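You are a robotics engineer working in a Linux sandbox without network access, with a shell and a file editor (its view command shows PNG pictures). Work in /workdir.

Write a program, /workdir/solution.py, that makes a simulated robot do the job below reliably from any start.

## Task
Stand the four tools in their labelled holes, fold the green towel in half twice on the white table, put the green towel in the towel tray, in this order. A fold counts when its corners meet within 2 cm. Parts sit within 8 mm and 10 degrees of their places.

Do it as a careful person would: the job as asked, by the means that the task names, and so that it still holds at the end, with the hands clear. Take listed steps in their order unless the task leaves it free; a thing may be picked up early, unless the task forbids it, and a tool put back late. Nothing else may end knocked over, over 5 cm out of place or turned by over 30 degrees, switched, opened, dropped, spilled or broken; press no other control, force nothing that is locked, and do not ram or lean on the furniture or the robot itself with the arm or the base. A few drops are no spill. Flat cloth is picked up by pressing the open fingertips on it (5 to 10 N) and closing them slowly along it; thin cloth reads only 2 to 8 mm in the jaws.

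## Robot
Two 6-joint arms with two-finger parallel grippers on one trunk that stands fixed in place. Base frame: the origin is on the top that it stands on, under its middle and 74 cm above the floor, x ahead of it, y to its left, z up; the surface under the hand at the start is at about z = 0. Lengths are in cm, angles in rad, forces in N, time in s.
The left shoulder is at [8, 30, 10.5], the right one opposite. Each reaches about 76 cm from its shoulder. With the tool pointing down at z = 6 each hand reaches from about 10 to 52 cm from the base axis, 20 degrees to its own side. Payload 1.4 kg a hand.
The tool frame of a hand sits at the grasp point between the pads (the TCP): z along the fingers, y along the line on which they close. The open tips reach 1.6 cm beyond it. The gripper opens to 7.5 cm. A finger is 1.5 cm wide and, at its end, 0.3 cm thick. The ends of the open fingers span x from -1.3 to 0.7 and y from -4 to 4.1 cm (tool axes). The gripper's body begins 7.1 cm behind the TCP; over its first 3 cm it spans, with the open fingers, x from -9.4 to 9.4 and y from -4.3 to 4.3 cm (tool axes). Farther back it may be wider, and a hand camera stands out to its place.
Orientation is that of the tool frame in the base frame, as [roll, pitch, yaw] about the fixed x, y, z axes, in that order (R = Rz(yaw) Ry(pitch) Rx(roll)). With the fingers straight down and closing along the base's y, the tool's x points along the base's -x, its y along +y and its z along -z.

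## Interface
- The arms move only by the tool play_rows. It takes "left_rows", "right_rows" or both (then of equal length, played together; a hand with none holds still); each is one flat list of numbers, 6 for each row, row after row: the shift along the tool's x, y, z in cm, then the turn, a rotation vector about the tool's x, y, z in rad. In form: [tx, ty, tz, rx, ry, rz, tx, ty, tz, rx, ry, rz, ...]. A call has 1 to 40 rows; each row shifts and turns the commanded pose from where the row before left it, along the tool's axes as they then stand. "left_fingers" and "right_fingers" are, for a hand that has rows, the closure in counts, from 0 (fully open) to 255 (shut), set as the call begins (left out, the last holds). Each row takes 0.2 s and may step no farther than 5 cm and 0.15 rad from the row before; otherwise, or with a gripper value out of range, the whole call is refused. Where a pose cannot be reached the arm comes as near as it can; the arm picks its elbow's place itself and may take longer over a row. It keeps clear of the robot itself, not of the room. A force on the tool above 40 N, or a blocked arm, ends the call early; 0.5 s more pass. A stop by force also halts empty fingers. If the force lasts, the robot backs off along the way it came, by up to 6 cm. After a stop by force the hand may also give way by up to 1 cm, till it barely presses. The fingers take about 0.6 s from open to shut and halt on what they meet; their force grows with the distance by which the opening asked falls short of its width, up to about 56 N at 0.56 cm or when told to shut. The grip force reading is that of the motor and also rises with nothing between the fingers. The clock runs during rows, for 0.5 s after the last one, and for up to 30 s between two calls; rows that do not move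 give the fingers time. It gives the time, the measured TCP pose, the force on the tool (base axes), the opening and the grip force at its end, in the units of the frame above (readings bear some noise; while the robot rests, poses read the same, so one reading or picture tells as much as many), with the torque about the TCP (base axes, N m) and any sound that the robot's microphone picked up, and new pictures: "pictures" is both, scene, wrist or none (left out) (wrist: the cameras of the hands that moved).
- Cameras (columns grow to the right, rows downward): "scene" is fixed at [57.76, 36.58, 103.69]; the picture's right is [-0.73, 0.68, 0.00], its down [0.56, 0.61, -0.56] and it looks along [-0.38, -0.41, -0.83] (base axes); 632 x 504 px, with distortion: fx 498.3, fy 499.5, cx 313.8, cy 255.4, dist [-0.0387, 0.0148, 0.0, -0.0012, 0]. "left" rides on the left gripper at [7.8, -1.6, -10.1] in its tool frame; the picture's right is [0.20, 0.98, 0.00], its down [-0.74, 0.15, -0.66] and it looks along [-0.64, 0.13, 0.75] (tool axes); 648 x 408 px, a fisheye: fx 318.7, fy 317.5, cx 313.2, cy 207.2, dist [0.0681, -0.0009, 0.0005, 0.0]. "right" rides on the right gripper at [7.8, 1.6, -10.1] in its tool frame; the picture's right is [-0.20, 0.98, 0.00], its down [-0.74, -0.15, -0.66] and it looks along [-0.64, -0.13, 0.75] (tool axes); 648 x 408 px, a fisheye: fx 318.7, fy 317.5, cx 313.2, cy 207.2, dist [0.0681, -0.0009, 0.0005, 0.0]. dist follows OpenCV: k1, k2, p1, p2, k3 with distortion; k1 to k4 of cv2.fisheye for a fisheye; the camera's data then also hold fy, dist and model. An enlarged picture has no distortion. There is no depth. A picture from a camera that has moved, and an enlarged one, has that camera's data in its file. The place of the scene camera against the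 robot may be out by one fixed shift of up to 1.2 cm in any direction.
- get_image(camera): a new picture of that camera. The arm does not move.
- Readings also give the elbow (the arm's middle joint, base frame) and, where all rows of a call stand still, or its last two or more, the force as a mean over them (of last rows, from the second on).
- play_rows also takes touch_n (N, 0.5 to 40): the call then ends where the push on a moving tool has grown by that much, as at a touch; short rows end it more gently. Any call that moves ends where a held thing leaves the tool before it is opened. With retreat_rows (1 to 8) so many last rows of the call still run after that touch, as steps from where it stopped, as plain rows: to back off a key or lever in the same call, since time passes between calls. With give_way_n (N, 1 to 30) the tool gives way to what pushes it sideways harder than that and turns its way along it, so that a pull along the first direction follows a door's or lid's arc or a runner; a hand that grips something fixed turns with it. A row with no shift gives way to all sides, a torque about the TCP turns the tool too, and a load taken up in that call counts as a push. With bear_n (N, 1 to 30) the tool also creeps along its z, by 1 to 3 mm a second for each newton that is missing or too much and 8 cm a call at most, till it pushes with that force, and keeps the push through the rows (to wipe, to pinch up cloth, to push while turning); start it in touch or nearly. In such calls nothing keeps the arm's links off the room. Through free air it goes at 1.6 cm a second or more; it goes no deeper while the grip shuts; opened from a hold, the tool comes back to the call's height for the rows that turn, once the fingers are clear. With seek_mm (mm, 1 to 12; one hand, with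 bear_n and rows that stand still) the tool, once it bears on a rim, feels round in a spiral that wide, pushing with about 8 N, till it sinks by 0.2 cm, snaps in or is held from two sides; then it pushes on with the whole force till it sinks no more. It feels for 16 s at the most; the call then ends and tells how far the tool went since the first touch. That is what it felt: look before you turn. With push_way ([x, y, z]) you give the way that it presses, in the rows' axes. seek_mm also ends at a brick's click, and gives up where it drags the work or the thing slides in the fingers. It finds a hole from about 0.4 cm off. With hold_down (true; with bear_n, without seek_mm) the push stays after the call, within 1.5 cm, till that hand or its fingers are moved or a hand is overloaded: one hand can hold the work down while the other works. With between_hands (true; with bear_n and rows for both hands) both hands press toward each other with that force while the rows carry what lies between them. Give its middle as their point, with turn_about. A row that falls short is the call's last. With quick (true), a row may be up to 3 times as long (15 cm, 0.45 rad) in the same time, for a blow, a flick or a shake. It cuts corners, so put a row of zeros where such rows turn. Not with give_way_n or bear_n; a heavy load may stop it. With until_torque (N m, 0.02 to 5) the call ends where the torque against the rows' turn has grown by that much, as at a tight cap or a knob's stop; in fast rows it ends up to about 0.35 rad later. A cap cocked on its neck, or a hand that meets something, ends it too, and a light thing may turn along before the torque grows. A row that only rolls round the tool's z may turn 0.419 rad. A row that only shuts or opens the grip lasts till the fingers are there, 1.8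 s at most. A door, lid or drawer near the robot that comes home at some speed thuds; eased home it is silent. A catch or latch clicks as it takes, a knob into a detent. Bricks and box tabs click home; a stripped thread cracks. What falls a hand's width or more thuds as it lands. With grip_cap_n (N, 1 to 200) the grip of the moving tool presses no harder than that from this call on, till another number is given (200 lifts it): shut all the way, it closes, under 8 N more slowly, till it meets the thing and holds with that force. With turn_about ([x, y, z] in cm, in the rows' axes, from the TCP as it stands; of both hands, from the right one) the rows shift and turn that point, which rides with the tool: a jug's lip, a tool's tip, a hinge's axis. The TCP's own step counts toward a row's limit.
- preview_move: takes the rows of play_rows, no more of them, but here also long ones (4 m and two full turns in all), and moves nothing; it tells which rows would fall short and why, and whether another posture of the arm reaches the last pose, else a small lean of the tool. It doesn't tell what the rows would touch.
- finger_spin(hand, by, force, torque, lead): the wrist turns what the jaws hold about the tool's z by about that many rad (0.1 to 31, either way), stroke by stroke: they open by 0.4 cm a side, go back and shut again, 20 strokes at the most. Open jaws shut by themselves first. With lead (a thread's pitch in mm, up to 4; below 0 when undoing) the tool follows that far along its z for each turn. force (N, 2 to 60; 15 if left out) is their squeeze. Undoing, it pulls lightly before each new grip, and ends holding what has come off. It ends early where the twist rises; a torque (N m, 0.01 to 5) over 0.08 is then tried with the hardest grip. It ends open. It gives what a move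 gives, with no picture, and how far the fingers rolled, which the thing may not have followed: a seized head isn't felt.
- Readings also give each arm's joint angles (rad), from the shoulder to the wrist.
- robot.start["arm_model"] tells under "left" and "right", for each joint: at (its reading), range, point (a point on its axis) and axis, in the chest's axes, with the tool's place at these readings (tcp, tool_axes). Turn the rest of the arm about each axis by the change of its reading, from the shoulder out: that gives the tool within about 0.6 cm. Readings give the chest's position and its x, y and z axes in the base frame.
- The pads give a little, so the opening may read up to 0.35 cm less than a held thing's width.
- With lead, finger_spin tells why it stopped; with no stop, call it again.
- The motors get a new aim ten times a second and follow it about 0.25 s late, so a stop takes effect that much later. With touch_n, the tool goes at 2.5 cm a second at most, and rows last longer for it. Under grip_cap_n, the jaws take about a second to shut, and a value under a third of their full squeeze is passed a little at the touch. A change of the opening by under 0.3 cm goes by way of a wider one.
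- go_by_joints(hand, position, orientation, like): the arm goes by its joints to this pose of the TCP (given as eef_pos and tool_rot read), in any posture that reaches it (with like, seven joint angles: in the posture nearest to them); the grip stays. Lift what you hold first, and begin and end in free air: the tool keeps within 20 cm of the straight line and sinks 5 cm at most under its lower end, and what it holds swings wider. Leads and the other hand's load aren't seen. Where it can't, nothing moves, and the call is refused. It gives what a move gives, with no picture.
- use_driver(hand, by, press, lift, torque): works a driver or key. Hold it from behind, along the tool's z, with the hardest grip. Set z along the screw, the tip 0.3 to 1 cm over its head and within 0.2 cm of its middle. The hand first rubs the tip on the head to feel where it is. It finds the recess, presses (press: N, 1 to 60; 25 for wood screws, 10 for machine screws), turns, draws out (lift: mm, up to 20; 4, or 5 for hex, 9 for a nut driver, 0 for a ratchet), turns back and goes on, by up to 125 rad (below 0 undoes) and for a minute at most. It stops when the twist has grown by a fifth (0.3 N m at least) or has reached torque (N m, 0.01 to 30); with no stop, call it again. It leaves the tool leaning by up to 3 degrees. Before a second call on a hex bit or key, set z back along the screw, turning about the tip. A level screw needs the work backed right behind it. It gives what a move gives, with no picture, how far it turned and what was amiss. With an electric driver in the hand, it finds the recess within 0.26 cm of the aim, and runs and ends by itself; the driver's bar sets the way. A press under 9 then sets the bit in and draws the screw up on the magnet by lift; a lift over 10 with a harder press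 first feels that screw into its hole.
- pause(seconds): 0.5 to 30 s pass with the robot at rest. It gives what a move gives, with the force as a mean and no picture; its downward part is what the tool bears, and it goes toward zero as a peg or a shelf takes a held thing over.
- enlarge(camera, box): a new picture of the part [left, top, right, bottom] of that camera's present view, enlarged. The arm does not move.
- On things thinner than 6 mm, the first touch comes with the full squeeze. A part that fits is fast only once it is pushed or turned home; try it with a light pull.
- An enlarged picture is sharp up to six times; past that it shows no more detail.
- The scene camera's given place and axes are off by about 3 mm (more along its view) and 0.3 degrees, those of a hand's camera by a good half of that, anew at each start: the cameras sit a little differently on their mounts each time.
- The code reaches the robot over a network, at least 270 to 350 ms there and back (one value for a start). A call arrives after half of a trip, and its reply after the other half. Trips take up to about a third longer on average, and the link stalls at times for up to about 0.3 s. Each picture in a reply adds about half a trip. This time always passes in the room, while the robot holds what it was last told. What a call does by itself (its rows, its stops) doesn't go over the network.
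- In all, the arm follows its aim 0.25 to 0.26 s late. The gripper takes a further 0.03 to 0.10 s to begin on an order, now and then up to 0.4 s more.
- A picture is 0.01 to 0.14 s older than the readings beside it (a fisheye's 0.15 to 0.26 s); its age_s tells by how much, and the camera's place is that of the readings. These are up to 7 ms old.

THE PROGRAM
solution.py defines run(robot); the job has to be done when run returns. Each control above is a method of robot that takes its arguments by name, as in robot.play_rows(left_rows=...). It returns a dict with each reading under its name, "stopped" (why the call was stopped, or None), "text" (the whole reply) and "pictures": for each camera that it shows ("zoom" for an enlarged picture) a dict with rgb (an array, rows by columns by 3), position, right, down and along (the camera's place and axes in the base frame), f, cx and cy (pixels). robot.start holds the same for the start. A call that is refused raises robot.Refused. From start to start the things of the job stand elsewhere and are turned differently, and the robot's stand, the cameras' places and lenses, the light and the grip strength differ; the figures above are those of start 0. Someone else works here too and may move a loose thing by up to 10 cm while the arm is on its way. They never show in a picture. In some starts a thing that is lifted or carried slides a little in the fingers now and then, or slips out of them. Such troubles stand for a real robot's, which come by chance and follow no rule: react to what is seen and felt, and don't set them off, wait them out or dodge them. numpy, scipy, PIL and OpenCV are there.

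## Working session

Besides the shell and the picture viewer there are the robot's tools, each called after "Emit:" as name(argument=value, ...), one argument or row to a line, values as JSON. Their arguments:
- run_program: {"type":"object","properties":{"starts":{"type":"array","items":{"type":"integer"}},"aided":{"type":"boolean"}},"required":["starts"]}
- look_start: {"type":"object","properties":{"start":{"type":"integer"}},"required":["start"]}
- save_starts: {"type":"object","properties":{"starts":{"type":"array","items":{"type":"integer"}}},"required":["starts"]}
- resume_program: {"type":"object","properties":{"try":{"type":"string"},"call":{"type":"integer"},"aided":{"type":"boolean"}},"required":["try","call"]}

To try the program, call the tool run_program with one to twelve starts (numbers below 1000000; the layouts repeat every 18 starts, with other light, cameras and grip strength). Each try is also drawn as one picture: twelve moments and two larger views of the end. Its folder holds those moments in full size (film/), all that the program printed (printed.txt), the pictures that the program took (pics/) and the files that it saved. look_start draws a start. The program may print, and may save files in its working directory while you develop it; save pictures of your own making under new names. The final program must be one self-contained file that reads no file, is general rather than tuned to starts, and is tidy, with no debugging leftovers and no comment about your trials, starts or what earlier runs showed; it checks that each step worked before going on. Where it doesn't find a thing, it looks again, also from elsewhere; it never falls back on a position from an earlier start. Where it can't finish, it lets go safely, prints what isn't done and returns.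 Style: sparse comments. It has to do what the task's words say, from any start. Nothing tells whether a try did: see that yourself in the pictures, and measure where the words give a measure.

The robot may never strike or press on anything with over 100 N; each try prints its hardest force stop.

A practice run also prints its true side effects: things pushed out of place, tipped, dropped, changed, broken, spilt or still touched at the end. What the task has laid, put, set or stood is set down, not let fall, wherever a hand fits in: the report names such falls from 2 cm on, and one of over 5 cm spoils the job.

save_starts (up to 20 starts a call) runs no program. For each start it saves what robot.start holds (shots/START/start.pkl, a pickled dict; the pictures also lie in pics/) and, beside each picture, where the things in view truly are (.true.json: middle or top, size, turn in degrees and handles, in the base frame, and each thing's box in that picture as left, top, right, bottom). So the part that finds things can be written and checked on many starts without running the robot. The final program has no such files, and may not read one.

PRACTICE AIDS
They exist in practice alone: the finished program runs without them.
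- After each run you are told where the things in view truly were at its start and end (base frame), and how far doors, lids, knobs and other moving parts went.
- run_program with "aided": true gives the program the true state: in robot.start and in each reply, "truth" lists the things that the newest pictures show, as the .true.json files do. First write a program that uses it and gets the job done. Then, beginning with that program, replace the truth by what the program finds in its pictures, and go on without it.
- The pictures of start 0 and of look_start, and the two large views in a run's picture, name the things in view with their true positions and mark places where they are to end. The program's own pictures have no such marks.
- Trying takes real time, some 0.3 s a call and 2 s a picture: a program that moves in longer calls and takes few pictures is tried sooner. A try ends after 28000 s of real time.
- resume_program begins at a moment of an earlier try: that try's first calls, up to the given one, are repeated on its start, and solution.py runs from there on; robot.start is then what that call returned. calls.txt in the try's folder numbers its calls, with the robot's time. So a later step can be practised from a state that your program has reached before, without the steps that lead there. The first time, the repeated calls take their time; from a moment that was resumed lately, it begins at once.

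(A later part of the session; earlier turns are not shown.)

```bash
cd /workdir && ls && wc -l src/*.py dev/*.py && ls runs | tail -20
```

```text
build.py
dev
m.py
mont.py
pics
runs
shots
solution.py
src
start0
v
    53 src/00_head.py
    92 src/10_camera.py
    64 src/12_colour.py
   104 src/20_arm.py
    84 src/22_fit.py
   118 src/24_room.py
   146 src/30_rig.py
   146 src/40_things.py
   375 src/50_tools.py
    31 src/55_tray.py
    62 src/60_cloth.py
   128 src/70_hands.py
  1363 dev/_all.py
    18 dev/a1.py
    24 dev/a10.py
    30 dev/a11.py
    11 dev/a12.py
     6 dev/a13.py
    17 dev/a14.py
    13 dev/a15.py
    12 dev/a16.py
     8 dev/a17.py
    14 dev/a18.py
    13 dev/a19.py
    15 dev/a2.py
     8 dev/a20.py
    14 dev/a21.py
    13 dev/a22.py
     9 dev/a23.py
     8 dev/a24.py
     9 dev/a25.py
     4 dev/a26.py
    11 dev/a27.py
     5 dev/a28.py
    22 dev/a29.py
     8 dev/a3.py
    17 dev/a4.py
    35 dev/a5.py
    17 dev/a6.py
    10 dev/a7.py
    15 dev/a8.py
    26 dev/a9.py
    21 dev/e1.py
    18 dev/e10.py
    17 dev/e11.py
    14 dev/e12.py
    21 dev/e13.py
    16 dev/e14.py
     9 dev/e15.py
    16 dev/e16.py
    24 dev/e2.py
    12 dev/e3.py
    19 dev/e4.py
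    37 dev/e5.py
    20 dev/e6.py
    16 dev/e7.py
    20 dev/e8.py
     9 dev/e9.py
    18 dev/ed.py
    62 dev/lib.py
    49 dev/log.py
    12 dev/mz.py
  3608 total
012_start4
013_start4
014_start4
015_start4
016_start4
017_start4
018_start4
019_start4
020_start4
021_start4
022_start4
023_start4
024_start4
025_start4
026_start4
027_start4
028_start4
029_start4
030_start4
031_start4
```

```bash
cd /workdir && cat src/00_head.py src/10_camera.py src/12_colour.py src/20_arm.py
```

```text
from itertools import product, takewhile

import numpy as np
import cv2
from scipy import ndimage
from scipy.optimize import least_squares
from scipy.spatial.distance import cdist
from scipy.spatial.transform import Rotation

UP = np.array([0.0, 0.0, 1.0])


class Failed(Exception):
    pass


def vec(*values):
    return np.array(values, float)


def norm(v):
    return float(np.linalg.norm(v))


def unit(v):
    v = np.asarray(v, float)
    return v / np.maximum(np.linalg.norm(v, axis=-1, keepdims=True), 1e-9)


def at(xy, z):
    return vec(xy[0], xy[1], z)


def heading(angle):
    return vec(np.cos(angle), np.sin(angle), 0)


def bearing(v):
    return float(np.arctan2(v[1], v[0]))


def wrap(angle, period=2 * np.pi):
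    return (angle + period / 2) % period - period / 2


def turn(rotvec):
    return cv2.Rodrigues(np.asarray(rotvec, float))[0]


def rotvec(matrix):
    return Rotation.from_matrix(matrix).as_rotvec()


class View:
    """A picture together with the camera that took it."""

    def __init__(self, picture):
        self.rgb = picture["rgb"]
        self.pos = np.array(picture["position"], float)
        axes = np.column_stack([picture[k] for k in ("right", "down", "along")])
        self.rot = turn(rotvec(axes))
        self.focal = vec(picture["f"], picture.get("fy", picture["f"]))
        self.centre = vec(picture["cx"], picture["cy"])
        self.dist = np.array(picture.get("dist", np.zeros(5)), float)
        self.fisheye = picture.get("model") == "fisheye"
        self.size = vec(self.rgb.shape[1], self.rgb.shape[0])
        self.hsv = None
        self.blind = np.zeros(self.rgb.shape[:2], bool)

    def bend(self, xy):
        r2 = (xy ** 2).sum(-1, keepdims=True)
        k1, k2, p1, p2, k3 = self.dist
        x, y = xy[..., :1], xy[..., 1:]
        skew = np.concatenate([2 * p1 * x * y + p2 * (r2 + 2 * x * x), p1 * (r2 + 2 * y * y) + 2 * p2 * x * y], -1)
        return xy * (1 + r2 * (k1 + r2 * (k2 + r2 * k3))) + skew

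    def fisheye_gain(self, angle):
        return 1 + sum(k * angle ** (2 * i + 2) for i, k in enumerate(self.dist))

    def project(self, points):
        c = (np.asarray(points, float) - self.pos) @ self.rot
        if self.fisheye:
            r = np.maximum(np.linalg.norm(c[..., :2], axis=-1, keepdims=True), 1e-9)
            angle = np.arctan2(r, c[..., 2:])
            xy = c[..., :2] / r * angle * self.fisheye_gain(angle)
        else:
            xy = self.bend(c[..., :2] / np.maximum(c[..., 2:], 1e-3))
        return xy * self.focal + self.centre

    def rays(self, pixels):
        seen = (np.asarray(pixels, float) - self.centre) / self.focal
        if self.fisheye:
            angle = r = np.maximum(np.linalg.norm(seen, axis=-1, keepdims=True), 1e-9)
            for _ in range(8):
                angle = r / self.fisheye_gain(angle)
            c = np.concatenate([seen / r * np.sin(angle), np.cos(angle)], -1)
        else:
            xy = seen
            for _ in range(6):
                xy = xy + seen - self.bend(xy)
            c = unit(np.concatenate([xy, np.ones_like(xy[..., :1])], -1))
        return c @ self.rot.T

    def on_level(self, pixels, z=0.0):
        d = self.rays(pixels)
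        return self.pos + d * (z - self.pos[2]) / np.minimum(d[..., 2:], -1e-3)

    def scale(self, point):
        """Pixels per cm at the point."""
        return self.focal[0] / norm(point - self.pos)

    def shows(self, pixels, margin=0):
        return np.all((pixels >= margin) & (pixels <= self.size - 1 - margin), -1)

    def covered_by(self, points):
        mask = np.zeros(self.rgb.shape[:2], np.uint8)
        hull = cv2.convexHull(np.round(np.clip(self.project(points), -5000, 5000)).astype(np.int32))
        return cv2.fillConvexPoly(mask, hull, 1) > 0


class Map:
    """A level grid over the table; rows run along x, columns along y."""

    def __init__(self, low, high, cell):
        self.low, self.cell = np.asarray(low, float)[:2], cell
        axes = [np.arange(self.low[i], high[i], cell) for i in (0, 1)]
        self.xy = np.stack(np.meshgrid(*axes, indexing="ij"), -1)

    def points(self, z=0.0):
        return np.c_[self.xy.reshape(-1, 2), np.full(self.xy[..., 0].size, z)]

    def cells(self, xy):
        return (np.asarray(xy, float)[..., :2] - self.low) / self.cell

    def picture(self, view, z=0.0, image=None):
        return sample(view.rgb if image is None else image, view.project(self.points(z)).reshape(self.xy.shape))


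def sample(image, pixels):
    pixels = np.asarray(pixels, np.float32)
    if pixels.ndim == 2:
        return sample(image, pixels[None])[0]
    return cv2.remap(image, pixels, None, cv2.INTER_LINEAR)


# Hue from, hue to (degrees) and least saturation.
COLOURS = {"red": (-14, 11, 0.5), "orange": (13, 31, 0.5), "green": (78, 138, 0.28), "teal": (158, 198, 0.4),
           "blue": (205, 250, 0.16), "purple": (256, 300, 0.25)}


def balanced(rgb):
    """The picture without its colour cast, judged by its bright, pale pixels."""
    pixels = rgb[::4, ::4].reshape(-1, 3).astype(np.float32)
    top, low = pixels.max(1), pixels.min(1)
    pale = pixels[(top < 250) & (top > 70) & (low > 0.68 * top) & (pixels[:, 2] < 1.12 * pixels[:, 1])]
    white = np.median(pale[pale.sum(1) >= np.median(pale.sum(1))], 0) if len(pale) > 200 else np.ones(3)
    return (rgb * (white.mean() / white / 255)).astype(np.float32)


def hsv_of(view):
    if view.hsv is None:
        view.hsv = cv2.split(cv2.cvtColor(cv2.GaussianBlur(balanced(view.rgb), (0, 0), 0.6), cv2.COLOR_RGB2HSV))
    return view.hsv


def colour_mask(view, colour, strictness=1.0):
    hue, saturation, value = hsv_of(view)
    low, high, least = COLOURS[colour]
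    slack = 20 * (1 - strictness)
    mask = (hue - low + slack) % 360 < high - low + 2 * slack
    return opened(mask & (saturation > least * strictness) & (saturation * value > 0.045 * strictness), 1)


def disc(radius):
    return cv2.getStructuringElement(cv2.MORPH_ELLIPSE, (2 * int(radius) + 1,) * 2)


def grown(mask, radius):
    return cv2.dilate(mask.astype(np.uint8), disc(radius)) > 0


def shrunk(mask, radius):
    return cv2.erode(mask.astype(np.uint8), disc(radius)) > 0


def opened(mask, radius):
    return grown(shrunk(mask, radius), radius)


def closed(mask, radius):
    return shrunk(grown(mask, radius), radius)


def blobs(mask, least=1):
    """The mask's connected parts, largest first."""
    _, labels, stats, _ = cv2.connectedComponentsWithStats(mask.astype(np.uint8))
    areas = stats[1:, cv2.CC_STAT_AREA]
    return [labels == i + 1 for i in np.argsort(-areas)[:30] if areas[i] >= least]


def outline(mask):
    contours, _ = cv2.findContours(mask.astype(np.uint8), cv2.RETR_EXTERNAL, cv2.CHAIN_APPROX_NONE)
    return np.vstack(contours)[:, 0].astype(float)


def pixels_of(mask):
    return np.argwhere(mask)[:, ::-1].astype(float)


class Pose:
    def __init__(self, pos, rot):
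        self.pos, self.rot = np.array(pos, float), np.array(rot, float)

    def moved(self, shift):
        return Pose(self.pos + shift, self.rot)

    def raised(self, height):
        return self.moved(UP * height)

    def turned(self, rotation, about):
        return Pose(about + rotation @ (self.pos - about), rotation @ self.rot)

    def to_world(self, points):
        return np.asarray(points, float) @ self.rot.T + self.pos

    def to_local(self, points):
        return (np.asarray(points, float) - self.pos) @ self.rot

    def toward(self, other, part):
        swing = turn(part * rotvec(self.rot.T @ other.rot))
        return Pose(self.pos + part * (other.pos - self.pos), self.rot @ swing)

    def angle_to(self, other):
        return float(np.arccos(np.clip((np.sum(self.rot * other.rot) - 1) / 2, -1, 1)))


def pointing(yaw, tilt=0.0):
    """Fingers down and tipped forward by tilt, the hand camera looking along yaw."""
    return turn(UP * yaw) @ turn([0, -tilt, 0]) @ np.diag([-1.0, 1.0, -1.0])


class Kinematics:
    """Joints: base yaw, shoulder, elbow and wrist pitch, wrist yaw, roll."""

    UPPER_ARM, FOREARM, FOREARM_BEND, WRIST = 26.4, np.hypot(24.5, 6.0), np.arctan2(6.0, 24.5), 7.4
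    SHOULDER, STRAIGHTEST_ELBOW, STIFFNESS = vec(2.0, 10.5), -0.8, 8000.0
    WRIST_TO_TCP = vec(4.4, 0.0, 16.63)
    LEVEL_TOOL = np.array([[0.0, 0, 1], [0, 1, 0], [-1, 0, 0]])
    USED = [0, 1, 3, 4, 5, 6]
    ZERO = vec(0, 0, np.pi / 2, 0, np.pi / 2, 0)

    def __init__(self, model):
        self.base = at(model["point"][0], 0.0)
        side = np.sign(model["axis"][0][2])
        self.sign = vec(side, 1, 1, 1, side, side)
        self.low, self.high = np.sort([self.from_reading(end) for end in np.transpose(model["range"])], 0)
        self.low[2] = max(self.low[2], self.STRAIGHTEST_ELBOW)

    def from_reading(self, angles):
        return (np.asarray(angles, float)[self.USED] - self.ZERO) * self.sign

    def chain(self, q):
        """Shoulder, elbow, wrist pitch joint and wrist centre."""
        slopes = [np.pi / 2 - q[1], self.FOREARM_BEND - q[1] - q[2], -q[1] - q[2] - q[3]]
        links = vec(self.UPPER_ARM, self.FOREARM, self.WRIST)[:, None] * np.c_[np.cos(slopes), np.sin(slopes)]
        plane = np.cumsum(np.vstack([self.SHOULDER, links]), 0)
        return self.base + plane[:, :1] * heading(q[0]) + plane[:, 1:] * UP

    def forward(self, q):
        rot = turn(UP * q[0]) @ turn([0, sum(q[1:4]), 0]) @ turn(-UP * q[4]) @ turn([q[5], 0, 0]) @ self.LEVEL_TOOL
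        return Pose(self.chain(q)[-1] + rot @ self.WRIST_TO_TCP, rot)

    def inverse(self, pose):
        wrist = pose.pos - pose.rot @ self.WRIST_TO_TCP - self.base
        yaw = bearing(wrist)
        m = turn(-UP * yaw) @ pose.rot @ self.LEVEL_TOOL.T
        pitch = np.arctan2(-m[2, 0], m[0, 0])
        reach = vec(norm(wrist[:2]), wrist[2]) - self.SHOULDER - self.WRIST * vec(np.cos(pitch), -np.sin(pitch))
        a, b, c = self.UPPER_ARM, self.FOREARM, norm(reach)
        if not 3 < c < a + b:
            return None
        shoulder = np.pi / 2 - bearing(reach) - np.arccos((a * a + c * c - b * b) / (2 * a * c))
        elbow = np.pi / 2 + self.FOREARM_BEND - np.arccos((a * a + b * b - c * c) / (2 * a * b))
        return vec(yaw, shoulder, elbow, pitch - shoulder - elbow, -np.arcsin(np.clip(m[1, 0], -1, 1)),
                   np.arctan2(-m[1, 2], m[1, 1]))

    def margin(self, pose):
        """Radians left to the nearest joint limit; below zero the pose is out of reach."""
        q = self.inverse(pose)
        return -1.0 if q is None else float(min((q - self.low).min(), (self.high - q).min()))

    def eased(self, pose, spare=0.05, pivot=(0, 0, 0), level=(0, 0, 0)):
        """The pose, tipped outward just enough to be within reach and little along the direction to be kept level."""
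        outward = heading(bearing(pose.to_world(-self.WRIST_TO_TCP) - self.base))
        axis = unit(np.cross(outward - 0.6 * (outward @ level) * np.asarray(level), UP))
        for angle in np.arange(0, 1.9, 0.035):
            tipped = pose.turned(turn(axis * angle), pose.to_world(pivot))
            if self.margin(tipped) >= spare:
                return tipped
        return None

    def braced(self, pose, force):
        """What to command so that the soft shoulder and elbow hold the pose while it presses down with this force."""
        q = self.inverse(pose)
        levers = (pose.pos - self.chain(q)[:2]) @ heading(q[0])
        return self.forward(q + np.r_[0, force * levers / self.STIFFNESS, 0, 0, 0])

    def sweep(self, start, goal):
        """Poses along the straight way of the joints, both ends included."""
        count = int(max(norm(goal.pos - start.pos) / 2.0, start.angle_to(goal) / 0.1)) + 2
        return [self.forward(q) for q in np.linspace(self.inverse(start), self.inverse(goal), count)]
```

```bash
cd /workdir && cat src/22_fit.py src/24_room.py src/30_rig.py
```

```text
def lathe(*rings):
    """Points of a round, convex solid from (height, radius) pairs."""
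    angles = np.linspace(0, 2 * np.pi, 20, endpoint=False)
    return np.array([[r * np.cos(a), r * np.sin(a), z] for z, r in rings for a in angles])


def box_corners(centre, half):
    return np.asarray(centre) + np.array([[x, y, z] for x in (-1, 1) for y in (-1, 1) for z in (-1, 1)]) * half


def beyond_hull(corners, points):
    """Signed distance of 2-D points from the convex hull of corners, negative inside."""
    hull = corners[cv2.convexHull(corners.astype(np.float32), returnPoints=False)[:, 0]]
    edges = unit(np.roll(hull, -1, 0) - hull)
    normals = np.c_[edges[:, 1], -edges[:, 0]]
    return (points @ normals.T - (hull * normals).sum(1)).max(-1)


class Silhouette:
    """Compares convex solids, each coloured (1) or not (0), with a colour mask."""

    def __init__(self, view, solids, mask, hidden):
        self.view, self.solids, self.mask, self.hidden = view, solids, mask, hidden

    def drawn(self, pose, pixels, blur):
        shade = np.zeros(len(pixels))
        eye = pose.to_local(self.view.pos)
        for points, coloured in sorted(self.solids, key=lambda solid: -norm(solid[0].mean(0) - eye)):
            cover = 0.5 - 0.5 * np.tanh(0.85 * beyond_hull(self.view.project(pose.to_world(points)), pixels) / blur)
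            shade += cover * (coloured - shade)
        return shade

    def surroundings(self, pose, margin):
        corners = self.view.project(pose.to_world(np.vstack([points for points, _ in self.solids])))
        low, high = np.clip([corners.min(0) - margin, corners.max(0) + margin], 0, self.view.size - 1)
        return low + np.random.default_rng(0).random((9000, 2)) * (high - low)

    def errors_near(self, pose, blur):
        pixels = self.surroundings(pose, 3 * blur + 3)
        known = sample(cv2.GaussianBlur((~self.hidden).astype(np.float32), (0, 0), blur), pixels)
        seen = sample(cv2.GaussianBlur((self.mask & ~self.hidden).astype(np.float32), (0, 0), blur), pixels)
        seen, drawn = seen / np.maximum(known, 0.1), self.drawn(pose, pixels, blur)
        telling = np.flatnonzero((known > 0.8) & (abs(seen + drawn - 1) < 0.94))[:900]
        weight = 30 / np.sqrt(len(telling) + 50)
        return lambda p: weight * (self.drawn(p, pixels[telling], blur) - seen[telling])

    def agreement(self, pose):
        """Overlap of model and mask, and the share of the model that is in sight."""
        pixels = self.surroundings(pose, 3)
        column, row = np.round(pixels).astype(int).T
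        drawn, seen, known = self.drawn(pose, pixels, 1.0) > 0.5, self.mask[row, column], ~self.hidden[row, column]
        both = (drawn & seen & known).sum()
        return both / (((drawn | seen) & known).sum() + 1), both / (drawn.sum() + 1)


class Landmarks:
    """Points of a model with the pixels at which they are seen."""

    def __init__(self, view, points, pixels):
        self.errors = lambda pose: 6 * (view.project(pose.to_world(points)) - pixels).ravel()

    def errors_near(self, pose, blur):
        return self.errors


def fit_pose(cues, guess, spread, blurs=(6, 3, 1.5), start=None):
    """The pose that suits the cues; spread is the guess's doubt along and about x, y, z (0 is fixed)."""
    spread = np.asarray(spread, float)
    free = spread > 0

    def pose_of(x):
        change = np.zeros(6)
        change[free] = x * spread[free]
        return Pose(guess.pos + change[:3], turn(change[3:]) @ guess.rot)

    start = start or guess
    x = np.r_[start.pos - guess.pos, rotvec(start.rot @ guess.rot.T)][free] / spread[free]
    for blur in blurs:
        terms = [cue.errors_near(pose_of(x), blur) for cue in cues]
        x = x + least_squares(lambda d: np.concatenate([x + d] + [term(pose_of(x + d)) for term in terms]),
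                              np.zeros_like(x), max_nfev=12, xtol=1e-3, ftol=1e-3).x
    return pose_of(x)


FULL_OPENING = 7.5
TABLE_LOW, TABLE_HIGH = vec(-19, -63.5), vec(50, 35.5)
# Finger plate outline in the tool frame: x, z and thickness.
FINGER = np.array([[0.6, 1.6, 0.3], [-0.9, 1.6, 0.3], [-2.4, 0, 0.6], [-4.2, -2, 1.2], [-6.6, -4, 1.9],
                   [-9.5, -5.3, 2.4], [-9.5, -6.8, 2.4], [0.7, -6.8, 2.4], [0.7, -5.3, 2.4], [0.6, -0.5, 0.7]])
PALM = box_corners([-4.4, 0, -7.3], [5.1, 4.3, 1.1])


def finger_points(opening, side, plate=FINGER):
    x, z, thickness = plate.T
    return np.vstack([np.c_[x, side * (opening / 2 + outer * thickness), z] for outer in (0, 1)])


def hand_balls(arm, opening):
    """Centres and radii of balls that outline the hand, in the tool frame."""
    rim = np.vstack([np.linspace(a, b, 4)[1:] for a, b in zip(FINGER, np.roll(FINGER, 1, 0))])
    plate = np.vstack([rim, [[-1, -1, 0.9], [-1.5, -3, 1.6], [-3.5, -3.5, 1.8], [-2, -5, 2.3], [-5, -5, 2.3]]])
    palm = np.array([[x, y, -7.3] for x in np.linspace(-8.4, -0.4, 5) for y in np.linspace(-3.2, 3.2, 4)])
    camera = vec(8.6, 1.7 * arm.sign[0], -10.7)
    parts = [(finger_points(opening, 1, plate), 0), (finger_points(opening, -1, plate), 0), (palm, 1.1),
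             (np.linspace([-4.4, 0, -10], [-4.4, 0, -17], 3), 3.5), (np.linspace([-1, 0, -11.8], camera, 6), 0.6),
             (camera[None], 1.9)]
    return np.vstack([p for p, _ in parts]), np.concatenate([np.full(len(p), r) for p, r in parts])


def link_balls(arm, joints):
    shoulder, elbow, pitch, wrist = arm.chain(joints)
    motor = wrist + 5.8 * turn(UP * joints[0]) @ turn([0, sum(joints[1:4]), 0]) @ UP
    centres = np.vstack([np.linspace(shoulder, elbow, 6), np.linspace(elbow, pitch, 6)[1:], wrist, motor])
    return centres, vec(4.5, 4, 4, 4, 4, 5.5, 5.5, 5, 4, 4, 4.3, 3.8, 4.5)


def all_balls(arm, pose):
    hand, links = hand_balls(arm, arm.opening), link_balls(arm, arm.inverse(pose))
    return np.vstack([pose.to_world(hand[0]), links[0]]), np.r_[hand[1], links[1]]


def from_segment(points, a, b):
    along = np.clip((points - a) @ (b - a) / max((b - a) @ (b - a), 1e-9), 0, 1)
    return np.linalg.norm(points - a - along[..., None] * (b - a), axis=-1)


def rod(a, b, radius):
    return lambda points: from_segment(points, np.asarray(a, float), np.asarray(b, float)) - radius


def block(pose, corners):
    middle, half = corners.mean(0), np.ptp(corners, axis=0) / 2

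    def distance(points):
        out = abs(pose.to_local(points) - middle) - half
        return np.linalg.norm(np.maximum(out, 0), axis=-1) + np.minimum(out.max(-1), 0)
    return distance


def walls(points):
    return (points[..., :2] - TABLE_LOW).min(-1) + 0.5


def on_table(points, margin=0.0):
    return np.all((points[..., :2] > TABLE_LOW + margin) & (points[..., :2] < TABLE_HIGH - margin), -1)


class Space:
    """The room that an arm, with what it holds, has among the obstacles."""

    def __init__(self, arm, obstacles=(), opening=FULL_OPENING, load=None):
        self.arm = arm
        self.obstacles = [walls, rod([0, 0, 0], [0, 0, 90], 3.0), rod([0, 0, 0], [0, 0, 5], 5.0), *obstacles]
        self.centres, self.radii = hand_balls(arm, opening)
        self.bulky = self.centres[:, 2] < -3
        if load is not None:
            self.centres, self.radii = np.vstack([self.centres, load[0]]), np.r_[self.radii, load[1]]
            self.bulky = np.r_[self.bulky, np.zeros(len(load[1]), bool)]

    def room(self, pose):
        arm = self.arm
        if arm.margin(pose) < 0:
            return -9.0
        hand, joints = pose.to_world(self.centres), arm.inverse(pose)
        links, radii = link_balls(arm, joints)
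        points = np.vstack([hand, links])
        outside = np.min([obstacle(points) for obstacle in self.obstacles], 0) - np.r_[self.radii, radii]
        own = np.minimum(rod(arm.base, arm.base + 10 * UP, 5.0)(hand), rod(*arm.chain(joints)[:2], 5.3)(hand))
        return float(min(outside.min(), 2 * (own - self.radii).min(), (hand[:, 2] - self.radii)[self.bulky].min()))

    def route(self, goal, wanted=2.0):
        """Up, across by the joints and down again, no higher or wider than needed."""
        arm, best = self.arm, (-9.0, None)
        start = arm.forward(np.clip(arm.joints, arm.low + 0.002, arm.high - 0.002))
        ends = [(end, max(self.room(end), 0.3)) for end in (start, goal)]

        def spare(pose):
            needs = [room + 0.15 * norm((pose.pos - end.pos)[:2]) for end, room in ends]
            return self.room(pose) - min(wanted, *needs)

        def column(end):
            poses = [end] + [arm.eased(end.raised(height)) for height in range(3, 22, 3)]
            return list(takewhile(lambda pose: pose is end or pose is not None and spare(pose) > -0.3, poses))

        rise, fall = column(start), column(goal)
        for up, down, out in sorted(product(range(len(rise)), range(len(fall)), (0, 2, 4, -2)), key=norm):
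            middle = (arm.inverse(rise[up]) + arm.inverse(fall[down])) / 2
            via = arm.forward(middle + 0.1 * out * vec(0, 1, -1, 0, 0, 0))
            if spare(via) < best[0]:
                continue
            across = arm.sweep(rise[up], via)[1:] + arm.sweep(via, fall[down])[1:-1]
            least = min(map(spare, across))
            if least > best[0] + 0.1:
                best = least, rise[1:up + 1] + across + fall[down::-1]
            if least > -0.1:
                break
        note("route", up, down, out, best[0]) if best[0] < -0.1 else 0
        if best[1] is None or min(map(self.room, best[1][1:-1]), default=1) < min(0.1, self.room(start)):
            raise Failed(f"no clear way for the {arm.name} hand")
        return best[1]


class Arm(Kinematics):
    def __init__(self, name, start):
        super().__init__(start["arm_model"][name])
        self.name = name
        self.read(start)

    def read(self, reply):
        if self.name + "_eef_pos" not in reply:
            return
        rot = Rotation.from_euler("xyz", reply[self.name + "_tool_rot"]).as_matrix()
        self.pose = Pose(reply[self.name + "_eef_pos"], rot)
        self.joints = self.from_reading(reply[self.name + "_joint angles"])
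        self.force = np.array(reply.get(self.name + "_mean force", reply[self.name + "_ft_force"]), float)
        self.torque = np.array(reply[self.name + "_torque"], float)
        self.opening = reply[self.name + "_gripper_width"]


class Rig:
    """The robot, with moves given as poses in the base frame."""

    def __init__(self, robot):
        self.robot = robot
        self.left, self.right = Arm("left", robot.start), Arm("right", robot.start)
        self.arms = (self.left, self.right)
        self.scene = View(robot.start["pictures"]["scene"])

    def call(self, control, **arguments):
        reply = getattr(self.robot, control)(**arguments)
        for arm in self.arms:
            arm.read(reply)
        return reply

    def move(self, paths, step=3.0, swing=0.13, jaws=None, rest=0, **options):
        """Plays one list of poses for each moving arm, at most step cm and swing rad a row."""
        poses = {arm: [arm.pose] for arm in paths}
        for goals in zip(*paths.values()):
            legs = [(poses[arm], poses[arm][-1], goal) for arm, goal in zip(paths, goals)]
            count = int(max(max(norm(b.pos - a.pos) / step, a.angle_to(b) / swing) for _, a, b in legs)) + 1
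            for track, a, b in legs:
                track.extend(a.toward(b, (i + 1) / count) for i in range(count))
        rows = {arm: [[*a.to_local(b.pos), *rotvec(a.rot.T @ b.rot)] for a, b in zip(track, track[1:])]
                + [[0.0] * 6] * rest for arm, track in poses.items()}
        for first in range(0, len(next(iter(rows.values()))), 40):
            for arm in paths:
                options[arm.name + "_rows"] = np.round(rows[arm][first:first + 40], 5).ravel().tolist()
                if jaws is not None:
                    opening = jaws[arm] if isinstance(jaws, dict) else jaws
                    options[arm.name + "_fingers"] = int(round(255 * (1 - opening / FULL_OPENING)))
            reply = self.call("play_rows", **options)
            if reply["stopped"]:
                break
        return reply

    def go(self, arm, *poses, **options):
        return self.move({arm: poses}, **options)

    def settle(self, goals, within=0.08):
        """Takes up the lag of the soft joints."""
        for _ in range(3):
            if max(norm(arm.pose.pos - goal.pos) for arm, goal in goals.items()) > within:
                self.move({arm: [goal] for arm, goal in goals.items()})

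    def travel(self, space, goal, **options):
        for _ in range(2):
            reply = self.go(space.arm, *space.route(goal), **options)
            if reply["stopped"]:
                raise Failed(reply["stopped"].split(";")[0])
            if norm(space.arm.pose.pos - goal.pos) < 1.5:
                return
        raise Failed(f"the {space.arm.name} hand did not arrive")

    def hides(self, arm, pose, points):
        """The share of the points that the arm would hide from the scene camera."""
        centres, radii = all_balls(arm, pose)
        return np.mean([(from_segment(centres, point, self.scene.pos) - radii).min() < 1.5 for point in points])

    def stand_aside(self, arm, points, obstacles=()):
        """Folds the arm up over its base if that shows the scene camera more of the points."""
        space = Space(arm, obstacles, arm.opening)
        folded = [Pose(arm.base + 15 * heading(yaw) + 18 * UP, pointing(yaw, 0.33)) for yaw in np.linspace(-2, 2, 21)]
        poses = [arm.pose] + [pose for pose in folded if space.room(pose) > 2]
        goal = min(poses, key=lambda pose: self.hides(arm, pose, points) + 0.0003 * norm(pose.pos - arm.pose.pos))
        if goal is not arm.pose:
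            self.travel(space, goal, step=4.0)

    def hand_view(self, arm):
        view = View(self.call("get_image", camera=arm.name)["pictures"][arm.name])
        view.blind = grown(hand_outline(view, arm), 5)
        return view

    def scene_view(self):
        return self.from_scene(self.call("get_image", camera="scene")["pictures"]["scene"])

    def zoom(self, points):
        """An enlarged scene picture that holds these points."""
        pixels = np.clip(self.scene.project(points), 0, self.scene.size - 1)
        box = [*np.floor(pixels.min(0)), *np.ceil(pixels.max(0))]
        return self.from_scene(self.call("enlarge", camera="scene", box=[int(v) for v in box])["pictures"]["zoom"])

    def from_scene(self, picture):
        view = View(picture)
        view.pos, view.rot = self.scene.pos, self.scene.rot
        hidden = np.zeros(view.blind.shape, np.uint8)
        for arm in self.arms:
            hidden |= grown(hand_outline(view, arm), view.scale(arm.pose.pos))
            for centre, radius in zip(*all_balls(arm, arm.pose)):
                pixel = np.clip(view.project(centre), -9000, 9000).astype(int)
                cv2.circle(hidden, pixel.tolist(), int((radius + 1) * view.scale(centre)), 1, -1)
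        view.blind = hidden > 0
        return view

    def calibrate_scene(self):
        """Corrects the scene camera's place by the arms' drilled base plates."""
        view = self.scene_view()
        sightings = [(arm.base, plate_pixel(view, arm.base)) for arm in self.arms]
        pos, rot = view.pos, view.rot

        def errors(x):
            view.pos, view.rot = pos + 0.7 * x[:3], turn(0.004 * x[3:]) @ rot
            return np.concatenate([x] + [(view.project(base) - seen) / 0.4 for base, seen in sightings
                                         if seen is not None])
        errors(least_squares(errors, np.zeros(6)).x)
        note("scene shift", view.pos - pos, [s is not None for _, s in sightings])
        self.scene = view


def hand_outline(view, arm):
    parts = [finger_points(arm.opening, 1), finger_points(arm.opening, -1), PALM]
    return np.any([view.covered_by(arm.pose.to_world(part)) for part in parts], 0)


def plate_pixel(view, base):
    def band(image):
        image = image.astype(np.float32)
        return cv2.GaussianBlur(image, (0, 0), 1.5) - cv2.GaussianBlur(image, (0, 0), 4)

    area, slack = Map(base - [8, 14.5, 0], base + [8, 14.5, 0], 0.1), 30
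    x, y = np.moveaxis(abs(area.xy - base[:2]), -1, 0)
    light = (x > 3.5) | (y > 10) | (np.hypot(x - 2, abs(y - 7) - 2) < 0.3)
    pattern = (band(light) * (y > 4.3))[slack:-slack, slack:-slack]
    inside = shrunk(area.picture(view, image=np.ones(view.rgb.shape[:2], np.uint8)), 8)
    seen = np.clip(band(np.log(area.picture(view).mean(2) + 10)), -0.2, 0.2) * inside
    _, score, _, (column, row) = cv2.minMaxLoc(cv2.matchTemplate(seen, pattern, cv2.TM_CCORR) / (pattern ** 2).sum())
    return view.project(base + vec(row - slack, column - slack, 0) * area.cell) if score > 0.15 else None
```

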